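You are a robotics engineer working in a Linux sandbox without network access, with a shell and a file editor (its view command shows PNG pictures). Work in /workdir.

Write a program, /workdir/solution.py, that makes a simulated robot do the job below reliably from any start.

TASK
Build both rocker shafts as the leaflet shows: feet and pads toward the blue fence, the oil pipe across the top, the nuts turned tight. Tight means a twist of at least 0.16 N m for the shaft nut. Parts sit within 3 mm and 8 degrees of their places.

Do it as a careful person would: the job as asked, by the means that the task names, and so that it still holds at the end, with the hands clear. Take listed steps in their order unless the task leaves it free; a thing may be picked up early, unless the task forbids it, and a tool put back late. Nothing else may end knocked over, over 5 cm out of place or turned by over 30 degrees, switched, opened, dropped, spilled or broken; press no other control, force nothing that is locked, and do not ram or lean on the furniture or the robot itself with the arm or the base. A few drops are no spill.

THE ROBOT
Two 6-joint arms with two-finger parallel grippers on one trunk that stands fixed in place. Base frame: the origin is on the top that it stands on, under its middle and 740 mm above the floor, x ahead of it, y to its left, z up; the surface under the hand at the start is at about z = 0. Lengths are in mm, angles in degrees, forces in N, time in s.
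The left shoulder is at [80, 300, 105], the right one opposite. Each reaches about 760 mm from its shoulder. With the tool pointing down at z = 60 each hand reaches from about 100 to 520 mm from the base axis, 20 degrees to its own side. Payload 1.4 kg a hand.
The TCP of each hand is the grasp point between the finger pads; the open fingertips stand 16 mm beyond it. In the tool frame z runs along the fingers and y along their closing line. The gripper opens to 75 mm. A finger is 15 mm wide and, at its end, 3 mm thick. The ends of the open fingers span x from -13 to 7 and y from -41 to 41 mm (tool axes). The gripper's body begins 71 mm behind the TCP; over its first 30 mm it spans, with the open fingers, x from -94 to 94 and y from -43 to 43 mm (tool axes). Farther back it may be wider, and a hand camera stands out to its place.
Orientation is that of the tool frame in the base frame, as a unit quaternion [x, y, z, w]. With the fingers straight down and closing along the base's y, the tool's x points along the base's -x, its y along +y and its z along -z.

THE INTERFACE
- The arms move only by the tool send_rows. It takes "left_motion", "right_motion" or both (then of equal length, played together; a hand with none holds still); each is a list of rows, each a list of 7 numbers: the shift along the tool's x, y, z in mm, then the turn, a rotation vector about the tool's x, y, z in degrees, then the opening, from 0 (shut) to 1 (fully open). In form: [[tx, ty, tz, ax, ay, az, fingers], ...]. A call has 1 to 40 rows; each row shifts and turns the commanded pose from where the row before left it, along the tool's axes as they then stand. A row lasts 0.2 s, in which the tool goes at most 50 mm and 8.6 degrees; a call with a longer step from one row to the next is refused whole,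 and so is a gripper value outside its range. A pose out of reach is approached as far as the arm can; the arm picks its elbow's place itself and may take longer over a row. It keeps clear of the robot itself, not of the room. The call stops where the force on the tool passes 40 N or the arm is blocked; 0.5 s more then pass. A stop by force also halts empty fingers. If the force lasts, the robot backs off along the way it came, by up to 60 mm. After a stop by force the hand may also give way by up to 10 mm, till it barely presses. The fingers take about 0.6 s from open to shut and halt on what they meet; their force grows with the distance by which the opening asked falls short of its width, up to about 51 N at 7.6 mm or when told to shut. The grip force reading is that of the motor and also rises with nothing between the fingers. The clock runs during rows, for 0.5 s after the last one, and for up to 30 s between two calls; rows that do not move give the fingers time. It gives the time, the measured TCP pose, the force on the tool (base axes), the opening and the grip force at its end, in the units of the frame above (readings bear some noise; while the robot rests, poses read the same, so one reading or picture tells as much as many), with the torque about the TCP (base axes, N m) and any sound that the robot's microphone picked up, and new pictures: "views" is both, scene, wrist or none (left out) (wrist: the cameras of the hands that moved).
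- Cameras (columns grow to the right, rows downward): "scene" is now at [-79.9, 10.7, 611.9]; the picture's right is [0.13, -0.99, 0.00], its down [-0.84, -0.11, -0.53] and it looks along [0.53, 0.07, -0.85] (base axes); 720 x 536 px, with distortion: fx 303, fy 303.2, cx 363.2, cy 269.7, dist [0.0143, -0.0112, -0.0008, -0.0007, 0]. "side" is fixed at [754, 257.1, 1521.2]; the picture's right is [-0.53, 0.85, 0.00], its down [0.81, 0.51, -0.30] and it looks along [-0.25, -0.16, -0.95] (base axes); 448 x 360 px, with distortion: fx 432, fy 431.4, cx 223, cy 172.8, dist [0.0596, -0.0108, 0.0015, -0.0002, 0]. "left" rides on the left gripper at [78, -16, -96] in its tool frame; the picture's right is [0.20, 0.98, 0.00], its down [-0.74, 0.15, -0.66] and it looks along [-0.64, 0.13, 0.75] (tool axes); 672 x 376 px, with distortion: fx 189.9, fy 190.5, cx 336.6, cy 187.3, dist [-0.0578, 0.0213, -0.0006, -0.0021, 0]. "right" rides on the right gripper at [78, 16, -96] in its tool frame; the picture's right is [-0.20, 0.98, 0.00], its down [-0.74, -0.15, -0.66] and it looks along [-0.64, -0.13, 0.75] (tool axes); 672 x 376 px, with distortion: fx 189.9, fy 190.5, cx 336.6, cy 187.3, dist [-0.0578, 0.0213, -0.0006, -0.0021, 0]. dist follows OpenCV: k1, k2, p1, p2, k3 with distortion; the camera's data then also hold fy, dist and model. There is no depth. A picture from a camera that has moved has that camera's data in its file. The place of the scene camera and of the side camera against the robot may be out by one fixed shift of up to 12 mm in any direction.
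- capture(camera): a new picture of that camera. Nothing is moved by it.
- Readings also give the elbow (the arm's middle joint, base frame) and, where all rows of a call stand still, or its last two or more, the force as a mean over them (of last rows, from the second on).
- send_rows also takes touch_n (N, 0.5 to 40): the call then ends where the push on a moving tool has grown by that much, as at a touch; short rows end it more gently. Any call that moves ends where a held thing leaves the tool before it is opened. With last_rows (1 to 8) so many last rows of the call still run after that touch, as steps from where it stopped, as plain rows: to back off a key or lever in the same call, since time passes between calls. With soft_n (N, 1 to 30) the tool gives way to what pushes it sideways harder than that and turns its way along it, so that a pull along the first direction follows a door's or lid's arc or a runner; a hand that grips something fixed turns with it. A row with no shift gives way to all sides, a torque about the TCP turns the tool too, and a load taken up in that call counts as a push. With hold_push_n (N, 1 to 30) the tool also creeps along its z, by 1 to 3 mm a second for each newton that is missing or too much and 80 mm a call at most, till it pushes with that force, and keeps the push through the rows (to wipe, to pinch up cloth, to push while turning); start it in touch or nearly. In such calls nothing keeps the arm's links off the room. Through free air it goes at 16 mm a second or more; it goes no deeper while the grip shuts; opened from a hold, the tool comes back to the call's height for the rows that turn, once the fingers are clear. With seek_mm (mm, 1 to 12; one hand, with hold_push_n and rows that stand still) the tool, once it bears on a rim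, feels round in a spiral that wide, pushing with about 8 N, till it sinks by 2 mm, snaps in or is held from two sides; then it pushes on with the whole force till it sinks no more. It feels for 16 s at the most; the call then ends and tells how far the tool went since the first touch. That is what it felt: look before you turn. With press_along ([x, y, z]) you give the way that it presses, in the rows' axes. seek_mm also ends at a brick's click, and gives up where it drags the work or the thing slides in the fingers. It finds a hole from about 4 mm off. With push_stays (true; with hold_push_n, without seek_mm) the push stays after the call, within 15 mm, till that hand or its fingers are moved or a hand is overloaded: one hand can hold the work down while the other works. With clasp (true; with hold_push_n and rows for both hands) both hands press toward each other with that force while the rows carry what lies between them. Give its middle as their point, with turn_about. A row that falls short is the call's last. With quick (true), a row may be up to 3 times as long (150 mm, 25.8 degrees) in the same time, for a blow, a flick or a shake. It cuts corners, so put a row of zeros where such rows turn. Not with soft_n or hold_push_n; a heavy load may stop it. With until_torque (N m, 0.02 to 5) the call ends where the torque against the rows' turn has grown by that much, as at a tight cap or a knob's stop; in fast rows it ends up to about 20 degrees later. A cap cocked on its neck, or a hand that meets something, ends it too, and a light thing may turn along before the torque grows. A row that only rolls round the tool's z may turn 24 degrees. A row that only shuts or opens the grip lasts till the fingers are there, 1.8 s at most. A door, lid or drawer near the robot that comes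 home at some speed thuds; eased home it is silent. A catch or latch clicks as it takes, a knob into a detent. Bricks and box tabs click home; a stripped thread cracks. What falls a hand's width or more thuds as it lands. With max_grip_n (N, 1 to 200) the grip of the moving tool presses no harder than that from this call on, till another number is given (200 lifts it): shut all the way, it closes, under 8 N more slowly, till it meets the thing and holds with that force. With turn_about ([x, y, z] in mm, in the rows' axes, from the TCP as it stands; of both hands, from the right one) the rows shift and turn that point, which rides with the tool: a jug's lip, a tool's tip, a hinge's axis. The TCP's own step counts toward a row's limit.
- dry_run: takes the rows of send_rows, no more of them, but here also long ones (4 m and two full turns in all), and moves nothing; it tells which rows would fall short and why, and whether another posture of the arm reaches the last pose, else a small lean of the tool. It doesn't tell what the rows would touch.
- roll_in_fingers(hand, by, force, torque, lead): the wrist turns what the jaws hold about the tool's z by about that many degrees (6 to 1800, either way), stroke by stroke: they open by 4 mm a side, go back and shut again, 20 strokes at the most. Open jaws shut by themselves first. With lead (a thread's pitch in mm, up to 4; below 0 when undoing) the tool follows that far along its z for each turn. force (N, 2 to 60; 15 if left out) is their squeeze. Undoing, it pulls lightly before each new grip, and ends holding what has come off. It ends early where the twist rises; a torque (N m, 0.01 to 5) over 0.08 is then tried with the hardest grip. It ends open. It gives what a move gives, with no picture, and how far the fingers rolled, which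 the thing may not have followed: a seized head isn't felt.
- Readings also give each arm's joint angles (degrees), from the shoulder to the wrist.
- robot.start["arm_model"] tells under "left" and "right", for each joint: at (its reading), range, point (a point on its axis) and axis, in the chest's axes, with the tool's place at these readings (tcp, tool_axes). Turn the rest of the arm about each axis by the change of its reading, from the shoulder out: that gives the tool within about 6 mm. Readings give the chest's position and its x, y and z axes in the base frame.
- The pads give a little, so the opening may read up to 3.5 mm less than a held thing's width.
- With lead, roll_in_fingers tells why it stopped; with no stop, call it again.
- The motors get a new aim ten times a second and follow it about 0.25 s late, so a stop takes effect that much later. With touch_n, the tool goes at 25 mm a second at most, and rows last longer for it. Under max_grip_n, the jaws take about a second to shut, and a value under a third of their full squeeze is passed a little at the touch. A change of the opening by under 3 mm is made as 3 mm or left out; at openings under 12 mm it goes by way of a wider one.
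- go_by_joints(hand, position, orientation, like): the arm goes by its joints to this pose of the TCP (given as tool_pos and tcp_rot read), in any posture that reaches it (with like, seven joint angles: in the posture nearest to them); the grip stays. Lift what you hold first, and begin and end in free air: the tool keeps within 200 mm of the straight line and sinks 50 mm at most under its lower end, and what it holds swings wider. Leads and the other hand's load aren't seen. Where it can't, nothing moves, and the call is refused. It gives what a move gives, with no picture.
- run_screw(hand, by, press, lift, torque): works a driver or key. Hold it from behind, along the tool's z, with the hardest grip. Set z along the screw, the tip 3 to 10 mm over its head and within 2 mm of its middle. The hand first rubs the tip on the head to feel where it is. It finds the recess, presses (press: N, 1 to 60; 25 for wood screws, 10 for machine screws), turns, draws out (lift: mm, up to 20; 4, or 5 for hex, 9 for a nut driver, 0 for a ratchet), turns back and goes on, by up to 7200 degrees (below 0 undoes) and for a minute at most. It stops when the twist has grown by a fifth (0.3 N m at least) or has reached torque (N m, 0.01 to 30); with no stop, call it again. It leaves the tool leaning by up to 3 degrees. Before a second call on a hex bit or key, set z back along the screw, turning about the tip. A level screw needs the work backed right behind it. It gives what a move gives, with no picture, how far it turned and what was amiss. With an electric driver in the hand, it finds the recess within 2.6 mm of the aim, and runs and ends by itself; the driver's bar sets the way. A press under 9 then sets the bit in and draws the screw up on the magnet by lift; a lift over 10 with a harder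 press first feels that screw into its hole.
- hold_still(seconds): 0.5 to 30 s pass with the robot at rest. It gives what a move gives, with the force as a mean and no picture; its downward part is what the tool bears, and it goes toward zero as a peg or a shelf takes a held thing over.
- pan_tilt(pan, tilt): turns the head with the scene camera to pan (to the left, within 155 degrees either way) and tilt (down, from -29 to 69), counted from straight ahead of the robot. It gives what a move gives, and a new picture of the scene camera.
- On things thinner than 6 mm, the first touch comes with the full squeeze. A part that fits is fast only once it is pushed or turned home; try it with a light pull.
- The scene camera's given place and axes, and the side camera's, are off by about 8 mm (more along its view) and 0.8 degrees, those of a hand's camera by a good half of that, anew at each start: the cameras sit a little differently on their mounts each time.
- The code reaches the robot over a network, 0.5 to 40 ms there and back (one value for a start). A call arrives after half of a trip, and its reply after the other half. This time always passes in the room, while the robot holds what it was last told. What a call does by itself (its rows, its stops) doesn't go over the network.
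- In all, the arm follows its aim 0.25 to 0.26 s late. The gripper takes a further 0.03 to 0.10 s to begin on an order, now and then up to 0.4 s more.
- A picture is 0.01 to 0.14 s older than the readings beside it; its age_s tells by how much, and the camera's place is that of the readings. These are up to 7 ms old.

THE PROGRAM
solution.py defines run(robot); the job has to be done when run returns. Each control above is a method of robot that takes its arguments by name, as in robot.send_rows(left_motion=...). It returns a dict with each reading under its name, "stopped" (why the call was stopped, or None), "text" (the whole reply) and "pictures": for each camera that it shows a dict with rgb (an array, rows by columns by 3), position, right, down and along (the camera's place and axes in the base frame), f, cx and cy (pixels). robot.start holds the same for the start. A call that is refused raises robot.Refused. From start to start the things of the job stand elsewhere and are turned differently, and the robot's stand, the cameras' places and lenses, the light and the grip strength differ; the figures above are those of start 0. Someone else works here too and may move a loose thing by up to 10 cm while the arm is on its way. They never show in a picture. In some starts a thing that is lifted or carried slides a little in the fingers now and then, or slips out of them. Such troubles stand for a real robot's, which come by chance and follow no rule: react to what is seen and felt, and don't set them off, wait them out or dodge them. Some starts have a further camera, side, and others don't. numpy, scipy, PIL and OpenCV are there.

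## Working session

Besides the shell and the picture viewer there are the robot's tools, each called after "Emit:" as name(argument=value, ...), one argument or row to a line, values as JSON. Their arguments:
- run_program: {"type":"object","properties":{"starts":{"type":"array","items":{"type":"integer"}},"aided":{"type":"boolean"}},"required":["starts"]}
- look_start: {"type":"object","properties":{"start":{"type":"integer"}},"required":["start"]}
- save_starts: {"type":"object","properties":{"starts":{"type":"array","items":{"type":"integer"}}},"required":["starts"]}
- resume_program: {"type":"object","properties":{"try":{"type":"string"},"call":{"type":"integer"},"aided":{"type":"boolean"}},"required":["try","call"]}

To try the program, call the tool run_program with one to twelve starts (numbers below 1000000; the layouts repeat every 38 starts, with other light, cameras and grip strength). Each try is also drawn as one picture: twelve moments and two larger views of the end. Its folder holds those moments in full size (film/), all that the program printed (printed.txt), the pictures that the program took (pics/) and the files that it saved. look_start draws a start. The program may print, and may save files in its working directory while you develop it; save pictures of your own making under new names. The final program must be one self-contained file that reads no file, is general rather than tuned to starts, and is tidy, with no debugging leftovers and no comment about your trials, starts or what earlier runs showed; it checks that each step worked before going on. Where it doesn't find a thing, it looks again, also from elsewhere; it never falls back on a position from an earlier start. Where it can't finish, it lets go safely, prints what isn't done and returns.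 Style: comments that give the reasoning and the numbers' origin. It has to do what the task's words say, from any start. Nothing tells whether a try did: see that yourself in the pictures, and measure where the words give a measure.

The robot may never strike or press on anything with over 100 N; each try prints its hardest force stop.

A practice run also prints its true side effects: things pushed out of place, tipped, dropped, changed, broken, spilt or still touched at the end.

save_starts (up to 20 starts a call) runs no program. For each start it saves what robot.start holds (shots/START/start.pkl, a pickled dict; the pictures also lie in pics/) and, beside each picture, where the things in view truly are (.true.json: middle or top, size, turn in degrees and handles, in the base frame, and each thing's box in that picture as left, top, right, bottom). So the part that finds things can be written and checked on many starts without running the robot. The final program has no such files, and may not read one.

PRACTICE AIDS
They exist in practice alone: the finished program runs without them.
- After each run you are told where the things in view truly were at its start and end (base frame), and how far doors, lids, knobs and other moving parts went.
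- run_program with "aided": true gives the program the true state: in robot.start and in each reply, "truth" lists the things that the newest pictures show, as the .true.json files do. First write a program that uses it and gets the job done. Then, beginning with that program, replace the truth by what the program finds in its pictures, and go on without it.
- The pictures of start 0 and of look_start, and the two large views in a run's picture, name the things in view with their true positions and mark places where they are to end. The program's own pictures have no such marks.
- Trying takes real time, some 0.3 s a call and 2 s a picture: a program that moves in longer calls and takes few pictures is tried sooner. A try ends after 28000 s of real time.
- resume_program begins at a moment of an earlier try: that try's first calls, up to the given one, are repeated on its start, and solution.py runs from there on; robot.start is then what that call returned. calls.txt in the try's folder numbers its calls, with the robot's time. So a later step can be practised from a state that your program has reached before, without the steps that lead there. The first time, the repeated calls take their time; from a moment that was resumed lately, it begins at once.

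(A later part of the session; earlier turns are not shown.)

```bash
cd /workdir; cat src/d_vision.py src/e_room.py
```

```text
# ----------------------------------------------------------------------------
# Pictures, and the fitting of shapes to their edges.
# ----------------------------------------------------------------------------
class View:
    """A picture. frame is the camera's pose as read; mask marks where the robot is in the way."""

    def __init__(self, picture):
        self.rgb = np.ascontiguousarray(picture["rgb"])
        self.focal = np.array([picture["f"], picture.get("fy", picture["f"])], float)
        self.centre = np.array([picture["cx"], picture["cy"]]) - 0.5   # from the first pixel's middle
        self.dist = np.array(picture.get("dist", np.zeros(5)), float)
        u, _, v = np.linalg.svd(np.array([picture[k] for k in ("right", "down", "along")]).T)
        self.frame = pose(u @ v, picture["position"])
        self.mask = np.ones(self.rgb.shape[:2], np.uint8)
        self.mask[2:-2, 2:-2] = 0
        # Logarithms make edges independent of the light's strength and colour. The channels are
        # brightness, red against green and blue against green; 25 damps the grain in the dark.
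        log = np.log(cv2.GaussianBlur(self.rgb.astype(np.float32), (0, 0), 0.6) + 25)
        self.tones = np.dstack([log.mean(2), 2 * (log[..., 0] - log[..., 1]),
                                1.5 * (log[..., 2] - log[..., 1])])
        self.slants = {}

    def pixels(self, points):
        """Where points of the camera's frame are in the picture."""
        depth = np.maximum(points[..., 2], 1e-3)
        x, y = points[..., 0] / depth, points[..., 1] / depth
        r = np.minimum(x * x + y * y, 6.0)
        k1, k2, p1, p2, k3 = self.dist
        gain = 1 + r * (k1 + r * (k2 + r * k3))
        bent = np.stack([x * gain + 2 * p1 * x * y + p2 * (r + 2 * x * x),
                         y * gain + p1 * (r + 2 * y * y) + 2 * p2 * x * y], -1)
        return np.clip(bent * self.focal + self.centre, -9000, 9000)

    def project(self, points):
        return self.pixels(place(inv(self.frame), points.reshape(-1, 3))).reshape(
            points.shape[:-1] + (2,))

    def on_level(self, pixels, z):
        """Where the rays through these pixels meet the height z."""
        matrix = np.array([[self.focal[0], 0, self.centre[0]],
                           [0, self.focal[1], self.centre[1]], [0, 0, 1]])
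        plane = cv2.undistortPoints(np.array(pixels, float).reshape(-1, 1, 2), matrix, self.dist)
        rays = np.c_[plane.reshape(-1, 2), np.ones(len(plane))] @ self.frame[:3, :3].T
        eye = self.frame[:3, 3]
        return eye + rays * (z - eye[2]) / np.minimum(rays[:, 2:], -1e-3)

    def shows(self, pixels):
        return sample(self.mask, pixels, cv2.INTER_NEAREST, 1) == 0

    def cover(self, points):
        """Mask the convex hull of points of the camera's frame."""
        points = points[points[:, 2] > 0.3 * norm(points, axis=1)]
        if len(points) > 2:
            hull = cv2.convexHull(np.round(self.pixels(points)).astype(np.int32))
            cv2.fillConvexPoly(self.mask, hull, 1)

    def cover_blocks(self, blocks):
        """Mask things that stand on the bench."""
        for x, y, cos, sin, half_x, half_y, radius, top in blocks:
            rim = circle(0, 0, radius + 1.5, 12)
            rim = (rim + np.sign(rim + 1e-6) * (half_x, half_y)) @ [[cos, sin], [-sin, cos]] + (x, y)
            self.cover(place(inv(self.frame), np.vstack(
                [np.c_[rim, np.full(12, z)] for z in np.linspace(0, top, 2 + int(top / 40))])))

    def cover_balls(self, balls):
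        corners = np.array(list(product((-0.7, 0.7), repeat=3)))
        for ball in balls:
            self.cover(place(inv(self.frame), ball[:3] + ball[3] * np.vstack([corners, np.eye(3), -np.eye(3)])))

    def cover_gripper(self, mount, gap):
        to_camera = inv(mount)
        for side in (-1, 1):
            outer, inner = finger_outline(side, gap)
            y = side * gap / 2
            rim = np.vstack([[(6, y + side * 28, -75), (6, y + side * 28, -52)], outer[::-1],
                             [(FINGER_FACE, y, 16)], inner, [(-90, y, -68), (0, y, -75)]])
            rim = np.round(self.pixels(place(to_camera, rim))).astype(np.int32)
            cv2.fillPoly(self.mask, [rim], 1)
            cv2.polylines(self.mask, [rim], True, 1, 3)
        self.cover(place(to_camera, np.array(list(product(
            np.linspace(-94, 8, 8), np.linspace(-68, 68, 9), (-64, -95, -125))))))

    def slant(self, blur):
        """The edges' direction as a doubled angle, of length near 1 on any clear edge."""
        if blur not in self.slants:
            gx = cv2.Sobel(self.tones, -1, 1, 0, scale=1 / 8)
            gy = cv2.Sobel(self.tones, -1, 0, 1, scale=1 / 8)
            xx, yy, xy = (gx * gx).sum(2), (gy * gy).sum(2), (gx * gy).sum(2)
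            field = np.dstack([xx - yy, 2 * xy]) / (xx + yy + 0.03 ** 2)[..., None]
            self.slants[blur] = cv2.GaussianBlur(field, (0, 0), blur)
        return self.slants[blur]

    def steps(self, pixels, normals, reach):
        """The three strongest edges along each normal: their offsets (px) and strengths."""
        s = np.arange(-reach - 1, reach + 1.01, 0.5)
        line = pixels[:, None] + s[:, None] * normals[:, None]
        beside = (normals[:, ::-1] * [-1, 1])[:, None]
        profile = sum(sample(self.tones, line + k * beside) for k in (-1, 0, 1)) / 3
        rise = norm(profile[:, 2:] - profile[:, :-2], axis=2)
        a, b, c = rise[:, :-2], rise[:, 1:-1], rise[:, 2:]
        peaks = np.where((b > a) & (b >= c), b, 0)
        offsets = s[2:-2] + 0.5 * np.clip(0.5 * (a - c) / np.minimum(a - 2 * b + c, -1e-6), -0.5, 0.5)
        best = np.argsort(-peaks, 1)[:, :3]
        return np.take_along_axis(offsets, best, 1), np.take_along_axis(peaks, best, 1)


def sample(image, pixels, how=cv2.INTER_LINEAR, outside=0):
    """The image's values at pixels[..., 2]."""
    points = np.asarray(pixels, np.float32).reshape(-1, 2)
    rows = np.zeros((len(points) // 1024 + 1, 1024, 2), np.float32)   # remap wants a 2-D block
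    rows.reshape(-1, 2)[:len(points)] = points
    values = cv2.remap(image, rows, None, how, borderValue=outside)
    return values.reshape((-1,) + image.shape[2:])[:len(points)].reshape(
        np.shape(pixels)[:-1] + image.shape[2:])


class Fit:
    """Fits a shape's pose in the camera's frame, frame_of(x), to the edges of a view.

    x has the prior mean 0 and the given covariance. blockers are (shape, pose) pairs, in the
    shape's own frame, that may hide its edges.
    """

    def __init__(self, view, shape, frame_of, covariance, blockers=()):
        self.view, self.shape, self.frame_of, self.blockers = view, shape, frame_of, blockers
        self.prior = np.diag(np.square(covariance)) if np.ndim(covariance) == 1 else covariance
        self.x = np.zeros(len(self.prior))
        self.support, self.count, self.information = 0.0, 0, 0 * self.prior
        self.matches = (np.zeros((0, 2)), np.zeros(0))

    def visible(self, x):
        """The edge points in sight, their pixels and their normals in the picture."""
        frame = self.frame_of(x)
        eye = inv(frame)[:3, 3]
        points, tangents = self.shape.edges(eye)
        seen = place(frame, points)
        pixels = self.view.pixels(seen)
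        keep = (seen[:, 2] > 15) & self.view.shows(pixels)
        points, tangents, pixels = points[keep], tangents[keep], pixels[keep]
        keep = ~self.shape.hides(eye, points) & in_sight(eye, points, self.blockers, -0.7)
        run = self.view.pixels(place(frame, points + 0.1 * tangents)) - pixels
        run /= norm(run, axis=1)[:, None] + 1e-12
        return points[keep], pixels[keep], (run[:, ::-1] * [-1, 1])[keep]

    def search(self, rounds=((4, 3000, 1.2), (2.5, 1500, 0.5), (1.5, 1000, 0.2))):
        """Try poses drawn from the prior on blurred edges, ever closer round the best."""
        draw = np.random.default_rng(0)
        root = np.linalg.cholesky(self.prior)
        for blur, count, spread in rounds:
            points, _, normals = self.visible(self.x)
            if len(points) < 8:
                break
            points, normals = points[::len(points) // 150 + 1], normals[::len(points) // 150 + 1]
            doubled = np.c_[normals[:, 0] ** 2 - normals[:, 1] ** 2, 2 * normals.prod(1)]
            tries = self.x + spread * draw.normal(size=(count, len(self.x))) @ root.T
            tries[0] = self.x
            pixels = self.view.pixels(place(self.frame_of(tries), points))
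            score = (sample(self.view.slant(blur), pixels) * doubled).sum(2).mean(1)
            self.x = tries[score.argmax()]
        return self

    def refine(self, widths=(3, 2.2, 1.6, 1.2, 0.9, 0.7, 0.6, 0.6)):
        """Gauss-Newton steps; each point is drawn to the edges within a shrinking width (px)."""
        pull = inv(self.prior)
        for width in widths:
            points, pixels, normals = self.visible(self.x)
            self.count = len(points)
            if self.count < 8:
                self.support = 0.0
                break
            offsets, strengths = self.view.steps(pixels, normals, np.ceil(2.5 * width + 1))
            shares = np.minimum(strengths, 0.3) ** 2 * np.exp(-0.5 * (offsets / (1.5 * width)) ** 2)
            total = shares.sum(1)
            miss = (shares * offsets).sum(1) / (total + 1e-9)
            trust = total / (total + 0.008)
            moved = self.view.pixels(place(self.frame_of(self.x + 0.01 * np.eye(len(self.x))), points))
            slope = ((moved - pixels) * normals).sum(2).T / 0.01
            # Neighbouring points err alike, so each counts as if it were twice as far off.
            weights = trust / (2 * width) ** 2
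            self.information = slope.T @ (slope * weights[:, None])
            self.x = self.x + np.linalg.solve(self.information + pull,
                                              slope.T @ (weights * miss) - pull @ self.x)
            self.support, self.matches = trust.mean(), (pixels, trust)
        return self

    def evidence(self):
        """About how many pixels of edge the pose explains, less those that it wrongly expects."""
        pixels, trust = self.matches
        crowd = np.exp(-0.5 * (norm(pixels[:, None] - pixels, axis=2) / 1.2) ** 2).sum(1)
        return ((trust - 0.4) / crowd).sum()

    def covariance(self):
        return inv(self.information + inv(self.prior))


def nominal_mount(hand):
    """The hand camera's pose in the tool frame, as the readings have it."""
    s = -SIDE[hand]
    u, _, v = np.linalg.svd([[-0.2026 * s, -0.7388, -0.6427], [0.9793, -0.1527 * s, -0.133 * s],
                             [0, -0.6563, 0.7545]])
    return pose(u @ v, (78, 16.3 * s, -96.9))


def fit_mount(view, hand, gap):
    """Where the camera truly sits on the hand, from the outline of the open fingers."""
    nominal = nominal_mount(hand)
    fit = Fit(view, finger_shape(gap), lambda x: inv(nominal @ nudge(x)),
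              [2.8, 2.8, 6, 0.25, 0.25, 0.25]).search().refine()
    return nominal @ nudge(fit.x), fit.support


def colour_classes(view):
    """Masks of the bench's green, the fence's blue and what is dark."""
    bright, red, blue = np.moveaxis(cv2.GaussianBlur(view.tones, (0, 0), 1.0), -1, 0)
    greenish = (red < -0.2) & (blue < 0.05)
    level = [np.median(c[greenish]) if greenish.any() else 0 for c in (bright, red, blue)]
    is_blue = (blue - level[2] > 0.25) & (red - level[1] < 0.1)
    is_green = (np.abs(red - level[1]) < 0.2) & (np.abs(blue - level[2]) < 0.15)
    is_dark = (bright < level[0] - 0.35) & (red - level[1] > 0.2)
    return is_green, is_blue, is_dark


def find_fixture(view):
    """From a head camera picture: how well the fixture's edges are met, its pose, and the camera's error."""
    green, blue, dark = colour_classes(view)
    count, labels, stats, middles = cv2.connectedComponentsWithStats(blue.astype(np.uint8))
    # Probes: blue on the fence's face, dark on the plate before it, green round the plate.
    probes = [(blue, [(x, 31, z) for x in (-125, -110, -30, -10, 10, 30, 95, 111)
                      for z in (40, 70, 100, 125, 141)]),
              (dark, [(x, y, 10) for x in (-128, -105, -25, 0, 25, 105) for y in (-38, -15, 15)]),
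              (green, [(x, -55, 0) for x in range(-130, 131, 26)]
               + [(x, y, 0) for x in (-148, 138) for y in (-40, -15, 10)]
               + [(x, 36, 165) for x in range(-120, 111, 30)])]
    best = (0.0, None)
    for k in np.argsort(-stats[1:, cv2.CC_STAT_AREA])[:4] + 1:
        near = view.on_level([middles[k]], 80)[0]
        if stats[k, cv2.CC_STAT_AREA] < 150 or norm(near[:2]) > 1000:
            continue
        x, y, yaw = [g.ravel() for g in np.meshgrid(
            np.arange(-100, 101, 8.0), np.arange(-100, 101, 8.0), np.arange(-180, 1, 5.0))]
        frames = flat(near[0] + x, near[1] + y, 0, yaw)
        score = sum(sample(cv2.GaussianBlur(mask.astype(np.float32), (0, 0), 1.5),
                           view.project(place(frames, np.array(points, float)))).mean(1)
                    for mask, points in probes)
        if score.max() > best[0]:
            best = (score.max(), frames[score.argmax()])
    if best[0] < 1.5:
        return 0.0, None, None
    # Free: the fixture's x, y and yaw, and the camera's own error (8 mm, 0.8 degrees).
    fit = Fit(view, fixture_shape(), lambda x: inv(view.frame @ nudge(x[..., 3:])) @ best[1]
              @ flat(x[..., 0], x[..., 1], 0, x[..., 2]), [10, 10, 4, 5, 5, 9, 0.5, 0.5, 0.5])
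    fit.search(((2, 3000, 0.7), (1.2, 2000, 0.3))).refine((1.5, 1.2, 1, 0.8, 0.7, 0.6, 0.6))
    return fit.support, best[1] @ flat(*fit.x[:2], 0, fit.x[2]), nudge(fit.x[3:])


# ----------------------------------------------------------------------------
# The room: what the arms must keep clear of, and ways through it.
# ----------------------------------------------------------------------------
def block(frame, x0, x1, y0, y1, top, radius=0.0):
    """Something that stands on the bench: a rectangle of the frame, widened by radius."""
    x, y, _ = place(frame, np.array([[(x0 + x1) / 2, (y0 + y1) / 2, 0]]))[0]
    yaw = np.radians(yaw_of(frame))
    return (x, y, np.cos(yaw), np.sin(yaw), (x1 - x0) / 2, (y1 - y0) / 2, radius, top)


def post(x, y, radius, top):
    return (x, y, 1.0, 0.0, 0.0, 0.0, radius, top)


def corner_gap(a, b):
    """The signed distance from a corner, for points that lie a and b outside its two faces."""
    return np.hypot(np.maximum(a, 0), np.maximum(b, 0)) + np.minimum(np.maximum(a, b), 0)


def block_gaps(blocks, balls):
    """The distance from the nearest block for each of balls[..., (x, y, z, radius)]."""
    x, y, z, size = (np.ascontiguousarray(balls[..., k], np.float32) for k in range(4))
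    gaps = np.full(x.shape, 99.0, np.float32)
    if not x.size:
        return gaps
    low, high, lowest = [(v - size).min() for v in (x, y)], [(v + size).max() for v in (x, y)], (z - size).min()
    for bx, by, cos, sin, half_x, half_y, radius, top in np.array(blocks, np.float32):
        reach = half_x + half_y + radius + 40
        if lowest > top + 40 or not (low[0] - reach < bx < high[0] + reach
                                     and low[1] - reach < by < high[1] + reach):
            continue
        u = np.abs((x - bx) * cos + (y - by) * sin) - half_x
        v = np.abs((y - by) * cos - (x - bx) * sin) - half_y
        gaps = np.minimum(gaps, corner_gap(corner_gap(u, v) - radius, z - top) - size)
    return gaps


def shut_fingers():
    """Both fingers as small balls (x, y, z, radius) along their edges, in the tool frame."""
    balls = []
    for z in (14.5, 8, 1, -7, -16, -25, -34, -43, -52, -61, -70):
        thick = np.interp(-z, [*-FINGER_Z, 52], [*FINGER_THICK, 28]) - 1.5
        back = np.interp(-z, [*-FINGER_Z, 70], [*FINGER_BACK, -90]) + 1.5
        face = FINGER_FACE - 1
        section = [(face, thick), (back, 1.5 + 0.05 * (16 - z))]
        if z < 5:
            section += [(face, 1.5), ((face + back) / 2, 0.5 * thick + 2)]
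        if z < -20:
            section += [(face, thick / 2), (0.75 * face + 0.25 * back, 0.75 * thick + 1),
                        (0.25 * face + 0.75 * back, 0.25 * thick + 3)]
        balls += [(x, side * y, z, 1.5) for x, y in section for side in (-1, 1)]
    return np.array(balls)


FINGERS = shut_fingers()


def finger_balls(gap, balls=FINGERS):
    """Balls of the shut fingers at this opening, or at each of these openings."""
    return balls + np.sign(balls[:, 1:2]) * np.multiply.outer(gap, [[0, 0.5, 0, 0]])


def body_balls(hand):
    """The gripper's body (x from -94 to 8, y within 43, from z = -71 back), camera and wrist."""
    camera = nominal_mount(hand)[:3, 3]
    balls = [(x, y, -84, 14) for x in (-80, -61, -43, -24, -6) for y in (-30, -10, 10, 30)]
    balls += [(-44.5, 0, z, r) for z, r in ((-122, 48), (-150, 38), (-175, 38))]
    balls += [(*camera, 21)] + [(x, camera[1] * x / 78, -108, 13) for x in (18, 38, 58)]
    return np.array(balls, float)


def carried(frames, balls):
    """Balls of a frame (or of a stack of frames) in the frame above it."""
    at = place(frames, balls[..., :3])
    return np.concatenate([at, np.broadcast_to(balls[..., 3:], at.shape[:-1] + (1,))], -1)


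def arm_balls(chain, q):
    """The gripper's body, then the links, in the arm's own frame."""
    shoulder, elbow, wrist, pivot, tool, _ = chain.links(q)
    # The motor of the wrist's yaw stands out along that joint's axis.
    motor = pivot + 80 / WRIST * np.cross(pivot - wrist, turn(2, q[:, 0])[..., 1])
    arm = [np.c_[a + t * (b - a), np.full(len(a), r)] for a, b, r, shares in (
        (shoulder, elbow, 45, (0.25, 0.5, 0.75, 1)), (elbow, wrist, 42, (0.25, 0.5, 0.75, 1)),
        (wrist, pivot, 38, (0.5, 1)), (pivot, motor, 36, (0.6, 1))) for t in shares]
    return np.concatenate([carried(tool, body_balls(chain.hand)), np.stack(arm, 1)], 1)


def segment_gaps(a, b, balls):
    """The distances of balls[n, m] from the segments a[n] to b[n]."""
    along, offset = (b - a)[:, None], balls[..., :3] - a[:, None]
    share = np.clip((offset * along).sum(-1) / (along ** 2).sum(-1), 0, 1)
    return norm(offset - share[..., None] * along, axis=-1) - balls[..., 3]


MAST = [post(0, 0, 35, 700), post(0, 0, 50, 75)]
TRUNK = MAST + [post(*base[:2], 48, 140) for base in BASE.values()]
# The robot won't let a hand come as near to its own base as it could; these bounds are dry_run's.
KEEP_OUT = {hand: [post(*base[:2], 64, 140), block(pose(at=base), -25, 25, -85, 85, 70, 15)]
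            for hand, base in BASE.items()}


class Room:
    """Blocks on the bench. big(balls) tells the distance from the large things round it, and
    setbacks are the (hand, pose) pairs from which something has gone wrong."""

    def __init__(self, blocks, big=None, setbacks=()):
        self.blocks, self.big, self.setbacks = list(blocks), big, setbacks

    def dislike(self, chain, tools):
        """What is taken off the mark of poses within about 30 mm and 20 degrees of a setback."""
        offs = [six(inv(tool) @ tools) / (30, 30, 30, 20, 20, 20)
                for hand, tool in self.setbacks if hand == chain.hand]
        return sum(8 * np.exp(-(off ** 2).sum(-1)) for off in offs)

    def gaps(self, balls, bench=True):
        gaps = block_gaps(self.blocks, balls)
        if self.big is not None:
            gaps = np.minimum(gaps, self.big(balls))
        return np.minimum(gaps, balls[..., 2] - balls[..., 3]) if bench else gaps

    def bulk(self, chain, q):
        """How far the gripper's body and the arm keep from the room and from the robot."""
        shoulder, elbow, *_, base = chain.links(q)
        every = arm_balls(chain, q)
        body = every[:, :len(body_balls(chain.hand))]
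        other = post(*BASE[OTHER[chain.hand]][:2], 75, 450)     # it is parked, upright
        own = np.minimum(block_gaps(KEEP_OUT[chain.hand], body), segment_gaps(shoulder, elbow, body) - 50)
        return np.minimum(np.minimum(self.gaps(carried(base, every)),
                                     block_gaps(MAST + [other], every)).min(1), own.min(1))

    def tips(self, chain, tool, balls, bench=True):
        """How far the fingers, or what they hold, keep from the room and from the robot."""
        balls = carried(tool, balls)
        own = carried(inv(chain.links(np.zeros(6))[-1]), balls)
        return np.minimum(self.gaps(balls, bench), block_gaps(TRUNK + KEEP_OUT[chain.hand], own)).min(-1)

    def clearance(self, chain, q, balls):
        return np.minimum(self.bulk(chain, q), self.tips(chain, chain.tool(q), balls))


def joint_line(a, b, step):
    steps = int(norm((b - a) * JOINT_TRAVEL) / step) + 1
    return a + (b - a) * np.arange(steps + 1)[:, None] / steps


def find_way(room, chain, start, goal, balls, margin=22.0):
    """Joint postures from start to goal with clear straight joint moves between them, or None.

    Near an end that is itself closer than the margin, the way need only open out from it.
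    """
    ends = np.array([start, goal])
    end_gaps = room.clearance(chain, ends, balls)

    def clear(a, b):
        line = joint_line(a, b, 12)
        apart = norm((line[:, None] - ends) * JOINT_TRAVEL, axis=2)
        need = np.minimum((end_gaps - 1 + 0.12 * np.maximum(apart - 15, 0)).min(1), margin)
        return leeway(line).min() > min(0, leeway(ends).min() - 1) and all(
            (room.clearance(chain, line[part], balls) >= need[part]).all()
            for part in (slice(1, None, 4), slice(None)))

    if clear(start, goal):
        return [start, goal]
    # Stops on the way: the ends raised and drawn in, and postures scattered round the direct line.
    draw = np.random.default_rng(0)
    stops = [q + (0, -back, back - lift - fold, fold, 0, 0) for q in (start, (start + goal) / 2, goal)
             for back in (0, 12, 28) for lift in (0, 10, 22, 38) for fold in (0, -15)]
    stops += [np.r_[q[0], bent, q[4:]] for q in np.linspace(start, goal, 6)
              for bent in ((-12, 85, 75), (5, 60, 70), (20, 45, 55))]
    stops += list(start + draw.random((160, 1)) * (goal - start) + (0, -12, -5, -5, 0, 0)
                  + draw.normal(size=(160, 6)) * (22, 20, 20, 18, 15, 25))
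    stops = np.clip(stops, JOINT_LOW + (3, 45, 28, 3, 3, 3), JOINT_HIGH - 3)
    stops = stops[(room.clearance(chain, stops, balls) > margin + 4) & (leeway(stops) > 2)]
    nodes = np.vstack([ends, stops])
    lengths = norm((nodes[:, None] - nodes) * JOINT_TRAVEL, axis=2)
    lengths = 20 + lengths + lengths ** 2 / 300     # short legs are the likelier to be clear
    checked = set()
    for _ in range(1500):   # the shortest way so far is checked, and blocked legs are struck out
        total, before = dijkstra(lengths, indices=0, return_predecessors=True)
        if not np.isfinite(total[1]):
            break
        way = [1]
        while way[-1]:
            way.append(before[way[-1]])
        blocked = [leg for leg in zip(way, way[1:]) if leg not in checked and not clear(*nodes[list(leg)])]
        checked.update(zip(way, way[1:]))
        for leg in blocked:
            lengths[leg] = lengths[leg[::-1]] = np.inf
        if not blocked:
            stops, way = list(nodes[way]), [start]
            while len(stops) > 1:   # stops that aren't needed are left out
                k = next((k for k in range(len(stops) - 2) if clear(way[-1], stops[k])), len(stops) - 2)
                way.append(stops[k])
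                stops = stops[:k + 1]
            return way
    return None


def fixture_blocks(fixture):
    """The plate and its bolts, the fence with the ribs behind it (as steps), the shafts' blocks."""
    x0, x1, y0, y1, _, top = FENCE
    return ([block(fixture, *PLATE[:4], PLATE[5]), block(fixture, x0, x1, y0, y1, top)]
            + [block(fixture, x, x, y, y, 22, 8.5) for x in BOLT_X for y in BOLT_Y]
            + [block(fixture, x0, x1, y0, y, z) for y, z in ((46, 125), (57, 92), (68, 58))]
            + [block(fixture, x + BLOCK[0], x + BLOCK[1], *BLOCK[2:4], SEAT_Z) for x in SHAFT_X])


def shaft_blocks(fixture, x):
    return [block(fixture, x, x, 0, 0, SHOULDER_Z, SHAFT_RADIUS),
            block(fixture, x, x, 0, 0, STUD_TOP, STUD_RADIUS + 1)]
```

```bash
cd /workdir; cat src/f_arm.py src/g_plan.py
```

```text
# ----------------------------------------------------------------------------
# One arm: moves that allow for its joints' friction, and pictures that correct its readings.
# ----------------------------------------------------------------------------
class Trouble(Exception):
    """A step didn't work out; the caller looks again and tries anew."""


FULL_GAP = 75.0
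BACKLASH = np.array([0.2, 0.04, 0.03, 0.04, 0.05, 0.03])    # degrees each way, seen in pictures


class Arm:
    def __init__(self, robot, hand):
        self.robot, self.hand, self.chain = robot, hand, Chain(hand)
        self.sample_view = View(robot.start["pictures"][hand])
        self.mount, _ = fit_mount(self.sample_view, hand, robot.start[hand + "_finger_gap"])
        self.sample_view.cover_gripper(self.mount, FULL_GAP)
        self.parking = np.array([100.0 * SIDE[hand], -10, 100, 85, 0, 0])   # upright and turned aside
        self.opening = FULL_GAP
        self.arrival = None     # the pose in free air from which the present close work began
        self.bound_for = None   # the posture for which it last set out
        self.play, self.motors = np.zeros(6), None
        self.read(robot.start)
        self.command = None     # the commanded joints; unknown at first and after a stop

    def read(self, reply):
        rot = Rotation.from_quat(reply[self.hand + "_tcp_rot"]).as_matrix()
        motors = inverse(self.hand, pose(rot, reply[self.hand + "_tool_pos"]))
        if self.motors is not None:
            self.play = np.clip(self.play + motors - self.motors, -BACKLASH, BACKLASH)
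            self.chain.moved(norm((motors - self.motors) * JOINT_TRAVEL))
        self.motors, self.q = motors, motors - self.play
        self.gap = reply[self.hand + "_finger_gap"]
        self.force = np.array(reply[self.hand + "_wrist_force"])
        self.torque = np.array(reply[self.hand + "_wrist_torque"])

    @property
    def tool(self):
        return self.chain.tool(self.q)

    def lag(self, q, way):
        """By how much the joints trail their command (degrees) when they have moved this way.

        It is friction, which grows with a joint's load, and a little sag; fitted to many stops.
        """
        levers = gravity_levers(self.hand, q)
        return (way * ([0.38, 0.45, 0.55, 0.62, 0.5, 0.65] + np.abs(levers) * [0, 0.95, 1.05, 0, 5, 0])
                - levers * [0, 0.35, 0.5, 2, 10, 0])

    def rest_command(self):
        """Rows count from the commanded pose, which can't be read: set it to where the arm is."""
        tool = forward(self.hand, np.clip(self.motors, JOINT_LOW + 1, JOINT_HIGH - 1))
        like = [*self.motors[:2], 0.0, *self.motors[2:]]
        self.command = inverse(self.hand, tool)
        try:
            self.read(self.robot.go_by_joints(
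                hand=self.hand, position=tool[:3, 3].tolist(), like=[float(a) for a in like],
                orientation=Rotation.from_matrix(tool[:3, :3]).as_quat().tolist()))
        except self.robot.Refused:
            pass    # the command stays, and after a stop that is close to the arm's pose anyway

    def send(self, commands, **options):
        """One row for each set of commanded joints. Tells whether a stop asked for has ended it."""
        commands = self.split(np.clip(commands, JOINT_LOW + 0.1, JOINT_HIGH - 0.1))
        poses = forward(self.hand, np.vstack([self.command, commands]))
        rows = np.c_[six(inv(poses[:-1]) @ poses[1:]), np.full(len(commands), self.opening / FULL_GAP)]
        for k in range(0, len(rows), 40):
            reply = self.robot.send_rows(**{self.hand + "_motion": rows[k:k + 40].tolist()}, **options)
            self.read(reply)
            if reply["stopped"]:
                self.rest_command()
                if options.keys() & {"touch_n", "until_torque"}:
                    return True
                raise Trouble("the %s arm was stopped: %s" % (self.hand, reply["stopped"]))
            if "out of reach" in reply["text"]:
                self.rest_command()
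                raise Trouble("the %s arm fell short" % self.hand)
        self.command = commands[-1]
        return False

    def follow(self, postures, stride, rest=3, **options):
        """Go through closely spaced postures at stride mm a row, easing in and out, and rest.

        Each joint's command leads by its lag. A joint that goes on the way it came keeps the lag
        that it has, for the first degrees.
        """
        if self.command is None:
            self.rest_command()
        postures = np.vstack([self.q, postures])
        moves = six(inv(forward(self.hand, postures[:-1])) @ forward(self.hand, postures[1:]))
        # A row may turn 8.6 degrees and go 50 mm, so a degree counts like 6 mm.
        way = np.r_[0, np.cumsum(np.maximum(norm(moves[:, :3], axis=1), 6 * norm(moves[:, 3:], axis=1)))]
        count = int(way[-1] / stride) + 2
        speeds = np.minimum(1, np.minimum(np.arange(count) + 1, count - np.arange(count)) / 2.2)
        marks = np.cumsum(speeds) / speeds.sum() * way[-1]
        stations = np.array([np.interp(marks, way, joint) for joint in postures.T]).T
        lag = self.command - self.motors
        came = np.sign(lag) * (np.abs(lag) > 0.5 * np.abs(self.lag(self.q, np.sign(lag))))
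        extra = np.clip(lag - self.lag(self.q, came), -0.5, 0.5)
        at, command, commands = self.q.copy(), self.command.copy(), []
        for station in stations:
            moving = np.abs(station - at) * JOINT_TRAVEL > 0.4
            going = np.sign(station - at)
            extra = extra * np.where(moving, (going == came) * np.exp(-np.abs(station - at) / 12), 1)
            command = np.where(moving, station + going * BACKLASH + self.lag(station, going) + extra, command)
            at = np.where(moving, station, at)
            commands.append(command)
        return self.send(commands + [command] * rest, **options)

    def split(self, commands):
        """Halve the rows that are too long for the robot."""
        commands = np.vstack([self.command, commands])
        while True:
            poses = forward(self.hand, commands)
            moves = six(inv(poses[:-1]) @ poses[1:])
            long = np.flatnonzero((norm(moves[:, :3], axis=1) > 49) | (norm(moves[:, 3:], axis=1) > 8.5))
            if not len(long):
                return commands[1:]
            commands = np.insert(commands, long + 1, (commands[long] + commands[long + 1]) / 2, 0)

    def travel(self, goal, room, balls=None, stride=40):
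        """Go to the posture goal by a clear way."""
        fingers, self.bound_for = finger_balls(self.gap), goal
        balls = fingers if balls is None else np.vstack([fingers, balls])
        for margin in (25, 12):
            way = find_way(room, self.chain, self.q, goal, balls, margin)
            if way is not None:
                return self.go_through(way[1:], stride)
        raise Trouble("no clear way for the %s arm" % self.hand)

    def go_through(self, postures, stride=40):
        self.arrival = None
        self.follow(np.vstack([joint_line(a, b, 8)[1:] for a, b in zip([self.q, *postures], postures)]), stride)
        self.arrival = self.tool

    def back_out(self):
        """Leave close work the way it was begun, upward first."""
        if self.arrival is not None:
            self.glide(shifted(self.tool, (0, 0, max(0, self.arrival[2, 3] - self.tool[2, 3]))), self.arrival)

    def balls(self):
        """The gripper's body and the links, in the base frame."""
        return carried(self.chain.links(self.q)[-1], arm_balls(self.chain, self.q[None])[0])

    def glide(self, *tools, stride=8, **options):
        """Go through these true poses in straight lines."""
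        poses = [self.tool]
        for tool in tools:
            poses += list(between(poses[-1], tool, int(norm(six(inv(poses[-1]) @ tool)) / 3) + 1))
        postures = self.chain.solve(np.array(poses[1:]))
        if leeway(postures).min() < min(-1.0, leeway(self.q) - 1):
            raise Trouble("the %s arm can't reach there" % self.hand)
        return self.follow(postures, stride, **options)

    def settle(self, tool, within=1.5, tries=4):
        """Nudge the joints through their friction till the tool is at this pose. In free air only.

        The shoulder and the elbow stick and slip in jumps of 3 mm or so; what is left after them
        is taken out by the wrist, at the price of a slight tilt.
        """
        for _ in range(tries):
            off = tool[:3, 3] - self.tool[:3, 3]
            if norm(off * (1, 1, 0.6)) < within:
                break
            need = self.chain.solve(tool) - self.q
            need[:3] *= np.abs(need[:3]) > (0.25, 0.35, 0.35)
            slopes = (self.chain.tool(self.q + np.eye(6)) - self.tool)[:, :3, 3].T
            left, wrist = (off - slopes @ need) * (1, 1, 0.3), slopes[:, 3:5] * np.c_[[1, 1, 0.3]]
            need[3:5] += np.linalg.solve(wrist.T @ wrist + np.eye(2), wrist.T @ left)
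            way = np.sign(need)
            # A joint that turns back is asked a little too little, so that it doesn't overshoot.
            lead = way * np.maximum((self.command - self.motors) * way, 0.8 * self.lag(self.q, way) * way)
            self.send([np.where(np.abs(need) * JOINT_TRAVEL > 0.35,
                                self.q + need + way * BACKLASH + lead,
                                self.motors + 0.8 * (self.command - self.motors))] * 3)

    def grip(self, opening, **options):
        if self.command is None:
            self.rest_command()
        self.opening = opening
        self.send(np.array([self.command] * 2), **options)

    def look(self):
        """A picture of the hand camera, placed by what is known of the arm so far."""
        view = View(self.robot.capture(camera=self.hand)["pictures"][self.hand])
        view.cover_gripper(self.mount, self.gap)
        view.frame = self.tool @ self.mount
        return view

    def sight(self, view, shape, frame, free=(1e-3, 1e-3, 1e-3), blockers=(), search=None):
        """Fit a shape that lies at about frame, with this spread of x, y and yaw."""
        tool, prior = self.tool, np.zeros((9, 9))
        prior[:6, :6], prior[6:, 6:] = self.chain.doubt(self.q), np.diag(np.square(free))
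        fit = Fit(view, shape, lambda x: inv(tool @ nudge(x[..., :6]) @ self.mount)
                  @ slid(frame, x[..., 6], x[..., 7], x[..., 8]), prior, blockers)
        if search:
            fit.search(search)
        return fit.refine()

    def learn(self, fit):
        """Correct the arm by a fit from sight; gives the shape's pose."""
        self.chain.learn(self.q, fit.x[:6], fit.covariance()[:6, :6])
        fit.view.frame = self.tool @ self.mount
        return fit.view.frame @ fit.frame_of(fit.x)


# ----------------------------------------------------------------------------
# Choosing holds. A part stays level, so one hold has to do both where it lies and where it goes.
# ----------------------------------------------------------------------------
HOVER = 45.0        # the hand looks at a part from this far over its hold
OVER_STUD = STUD_TOP + 14
SPARE = 20.0        # the fingers open this much wider than the part to take it
LET_GO = 7.0        # and this much to let it go next to the fence
NUT_SPARE = 12.0    # and this much to swing round a nut's corners
PASSING_GAP = 42.0  # the opening with which they pass either side of a hub


def above(tools, height):
    """These poses, raised in the plane between the fingers, so that they pass the part."""
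    way = (0, 0, 1) - tools[..., 2, 1:2] * tools[..., :3, 1]
    return shifted(tools, height * way / way[..., 2:])


def hover(tools):
    """Over these poses, and a little toward the hand: that keeps far ones within reach."""
    return shifted(above(tools, HOVER), -15 * tools[..., :3, 2] * (1, 1, 0))


def comfort(chain, room, tools, gap):
    """A mark for each of the tool's poses: -inf where it is out of reach or too near something."""
    q = chain.solve(tools)
    marks = np.minimum(leeway(q), 14) / 2
    good = marks > 1
    marks[~good] = -np.inf
    if good.any():
        bulk = room.bulk(chain, q[good])
        tips = room.tips(chain, tools[good], finger_balls(gap[good] if np.ndim(gap) else gap), bench=False)
        marks[good] += np.where((bulk > 5) & (tips > 1.5),
                                np.minimum(bulk, 25) / 2.5 + np.minimum(tips, 8), -np.inf)
        marks[good] -= room.dislike(chain, tools[good])
    return marks


def visit_marks(chain, room, tools, gap):
    """How well the hand comes down to these poses."""
    marks = comfort(chain, room, tools, gap)
    good = np.isfinite(marks)
    marks[good] = np.minimum(marks[good], comfort(chain, room, hover(tools[good]), gap[good] if np.ndim(gap) else gap))
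    return marks


def bench_marks(chain, room, kind, frames, wanted=None):
    """marks[frame, turn, hold]: how well the hand takes the part there, or sets it down."""
    frames = frames[:, None] @ flat(0, 0, 0, kind.turns)
    marks = np.full(frames.shape[:2] + (len(kind.holds),), -np.inf)
    for k in np.flatnonzero(np.isfinite(wanted)) if wanted is not None else range(len(kind.holds)):
        hold = kind.holds[k]
        low = visit_marks(chain, room, hold.at(frames.reshape(-1, 4, 4)), hold.width + SPARE)
        marks[..., k] = low.reshape(frames.shape[:2]) - hold.awkward
    return marks


def shaft_marks(chain, room, kind, seat):
    """marks[turn, hold] for putting a part on its seat, and how far over it the hand must let go.

    The fence and the shaft's top keep the gripper from the lower seats; the part slides the rest.
    """
    heights = np.r_[np.arange(OVER_STUD - seat[2, 3], 0, -4.0), 0]
    marks = np.full((len(kind.turns), len(kind.holds)), -np.inf)
    drops = np.zeros(marks.shape)
    for (i, yaw), (k, hold) in product(enumerate(kind.turns), enumerate(kind.holds)):
        tools = seat @ flat(0, 0, heights, yaw) @ hold.tool
        reach = leeway(chain.solve(tools)).min() if hold.pitch >= 20 else 0
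        if reach < 3:
            continue
        clear = np.isfinite(comfort(chain, room, tools, hold.width + LET_GO))
        last = np.argmin(np.r_[clear, False]) - 1
        # The part must be well on the shaft by then; the pipe and the nuts go all the way.
        if last >= 0 and heights[last] <= max(0, SHOULDER_Z - 25 - seat[2, 3]):
            drops[i, k] = heights[last]
            # A steep hand sees the part and the stud from above, not edge on.
            marks[i, k] = (min(reach, 12) - 0.25 * heights[last] - 0.3 * hold.pitch
                           - room.dislike(chain, tools[0]))
    return marks, drops


def stand_off(tools):
    """These poses, drawn back level from the shaft."""
    return shifted(tools, -35 * turn(2, heading_of(tools))[..., 0])


def squaring(seat):
    """Ways to push a rocker true: the poses in which both fingertips touch its front, either side of
    the hub, those to start from, and the opening."""
    back = np.c_[FINGER_BACK, 0 * FINGER_Z, FINGER_Z]
    tools = []
    for rot in attitude(90, np.arange(25, 60, 5.0)):
        # The tips reach 9 mm down the rocker's side, which stands 8.7 mm before the shaft.
        edge = back @ rot.T
        reach = np.interp(edge[0, 2] + np.array([0, 9]), edge[:, 2], edge[:, 1]).max()
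        tools.append(seat @ pose(rot, (0, -8.7 - reach, 5 - edge[0, 2])))
    return np.array(tools), shifted(np.array(tools), -12 * seat[:3, 1]), PASSING_GAP


def pressing(seat, kind, along):
    """The same to press a part down, with the fingertips astride the shaft, along mm beyond its axis."""
    heading, pitch = (grid.ravel() for grid in np.meshgrid(np.arange(30, 151, 15.0), np.arange(25, 60, 5.0)))
    rots = attitude(heading, pitch)
    tools = seat @ pose(rots, (0, 0, kind.height) + along * turn(2, heading)[..., 0]
                        - rots @ (FINGER_FACE, 0, FINGER_Z[0]))
    # From as high as it can hang, but not from where the tips could land on the shaft's shoulder.
    rise = np.clip(SHOULDER_Z - 3 - seat[2, 3] - kind.height, 14, 50)
    return tools, shifted(tools, (0, 0, rise)), 2 * SHAFT_RADIUS + 3.4


def best_of(marks):
    """The highest mark and its indices."""
    return (marks.max(), *np.unravel_index(marks.argmax(), marks.shape))


def widest_swing(chain, room, seat):
    """The hold on a nut that can turn it farthest in one stroke: its mark, the hold and the headings."""
    headings = np.arange(-60, 241, 5.0)
    best = (-np.inf, None, None)
    for hold in NUT.holds[1:]:
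        marks = np.min([comfort(chain, room, seat @ flat(0, 0, z, headings) @ hold.tool, hold.width + NUT_SPARE)
                        for z in (0, 12, OVER_STUD - seat[2, 3])], 0)
        for count in (23, 21, 13, 11):      # strokes of 110, 100, 60 or 50 degrees
            spans = np.lib.stride_tricks.sliding_window_view(marks, count).min(1)
            mark = spans.max() + 0.6 * count - 0.2 * hold.pitch
            if mark > best[0]:
                best = (mark, hold, headings[[spans.argmax() + count - 1, spans.argmax()]])
    return best


PADS = np.array([(x, side * 0.01, z, 0) for side in (-1, 1) for x in (3, -3) for z in (14.5, 9)])


class Pinches:
    """Rough holds on a part as it lies, drawn at random. They only have to shift it on the bench, so
    the hand may lean any way and come skewed: the closing fingers turn the part square.

    tools are the tool's poses in the part's frame before the fingers close, held those after it.
    """

    def __init__(self, part, count=40000):
        kind, draw = part.kind, np.random.default_rng(0)
        x, y, z, heading, roll, width = kind.pinches[draw.integers(len(kind.pinches), size=count)].T
        lines = flat(0, 0, 0, draw.choice(kind.turns, count)) @ flat(x, y, z, heading) @ pose(turn(0, roll))
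        skews = draw.normal(size=(count, 3)) * (15, 0, 35) * draw.random((count, 1))
        square = lines @ nudge(np.c_[0 * skews, skews]) @ inv(lines)
        tools = part.frame @ square @ lines @ pose(at=(0, 0, 0), rot=turn(1, draw.uniform(0, 360, count)) @ turn(
            2, draw.choice((0, 180), count))) @ pose(at=(0, 0, -10))
        down = tools[:, 2, 2] < -0.5
        tools, square, skews, width, off = tools[down], square[down], skews[down], width[down], np.hypot(x, y)[down]
        gaps = np.minimum(width + draw.choice((12, 20, 36), len(width)), FULL_GAP)
        ground = max(0, lowest(part.frame, kind.balls)) + draw.uniform(0.5, 3, len(width))
        tools = inv(part.frame) @ above(tools, np.maximum(0, ground - finger_height(tools, gaps))[:, None])
        # How deep the pads of the shallower finger would be in the part, 4 mm on from the touch.
        bite = -kind.gaps(carried(tools, finger_balls(width - 8, PADS))).reshape(-1, 2, 4).min(2).max(1)
        k = np.flatnonzero(bite > 1.4)[:5000]
        clear = np.min([kind.gaps(carried(tools[k], finger_balls(gaps[k], balls))).min(1)
                        for balls in np.array_split(FINGERS, 8)], 0)
        marks = (np.minimum(clear - 6, 0) + 2 * np.minimum(bite[k] - 3.5, 0) - np.abs(skews[k]) @ (0.15, 0, 0.12)
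                 - off[k] / 20)
        k, self.marks = k[clear > 2], marks[clear > 2]
        self.tools, self.held, self.gaps = tools[k], inv(square[k]) @ tools[k], gaps[k]


def finger_height(tools, gaps):
    return lowest(tools, FINGERS) - gaps / 2 * np.abs(tools[:, 2, 1])


def best_shift(chain, room, part, pinches, spots, onward):
    """The best way to bring a part to one of the spots, whose marks are onward: its mark, the pinch's
    number and the part's pose as it is let go.

    A part that has tipped over is put down as nearly upright as the hand can, and falls the rest.
    """
    draw = np.random.default_rng(0)
    taken = pinches.marks + visit_marks(chain, room, part.frame @ pinches.tools, pinches.gaps)
    if not np.isfinite(taken).any() or not len(spots):
        return -np.inf, None, None
    k = draw.choice(np.flatnonzero(np.isfinite(taken)), 30000)
    tilts = draw.uniform(0, lean_of(part.frame), len(k))
    axes = turn(2, draw.uniform(0, 360, len(k)))[..., 0]
    rests = nudge(np.c_[0 * axes, axes * tilts[:, None]])
    rests[:, 2, 3] -= lowest(rests, part.kind.balls)
    drops = np.maximum(0, 0.5 - finger_height(rests @ pinches.held[k], pinches.gaps[k]))
    rests[:, 2, 3] += drops
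    tools, costs = rests @ pinches.held[k], 0.3 * tilts + 0.5 * drops
    fit = (lowest(tools, body_balls(chain.hand)) > 7) & (tools[:, 2, 2] < -0.25) & (np.abs(tools[:, 2, 1]) < 0.85)
    n = draw.choice(np.argsort(np.where(fit, costs - taken[k], np.inf))[:min(1000, fit.sum())], 8000)
    j = draw.integers(len(spots), size=len(n))
    goals = spots[j] @ flat(0, 0, 0, draw.choice(part.kind.turns, len(n))) @ rests[n]
    stages = np.array([taken[k[n]], visit_marks(chain, room, goals @ pinches.held[k[n]], pinches.gaps[k[n]]),
                       onward[j]])
    mark, best = best_of(stages.min(0) + 0.1 * stages.sum(0) - costs[n])
    return mark, k[n[best]], goals[best]
```

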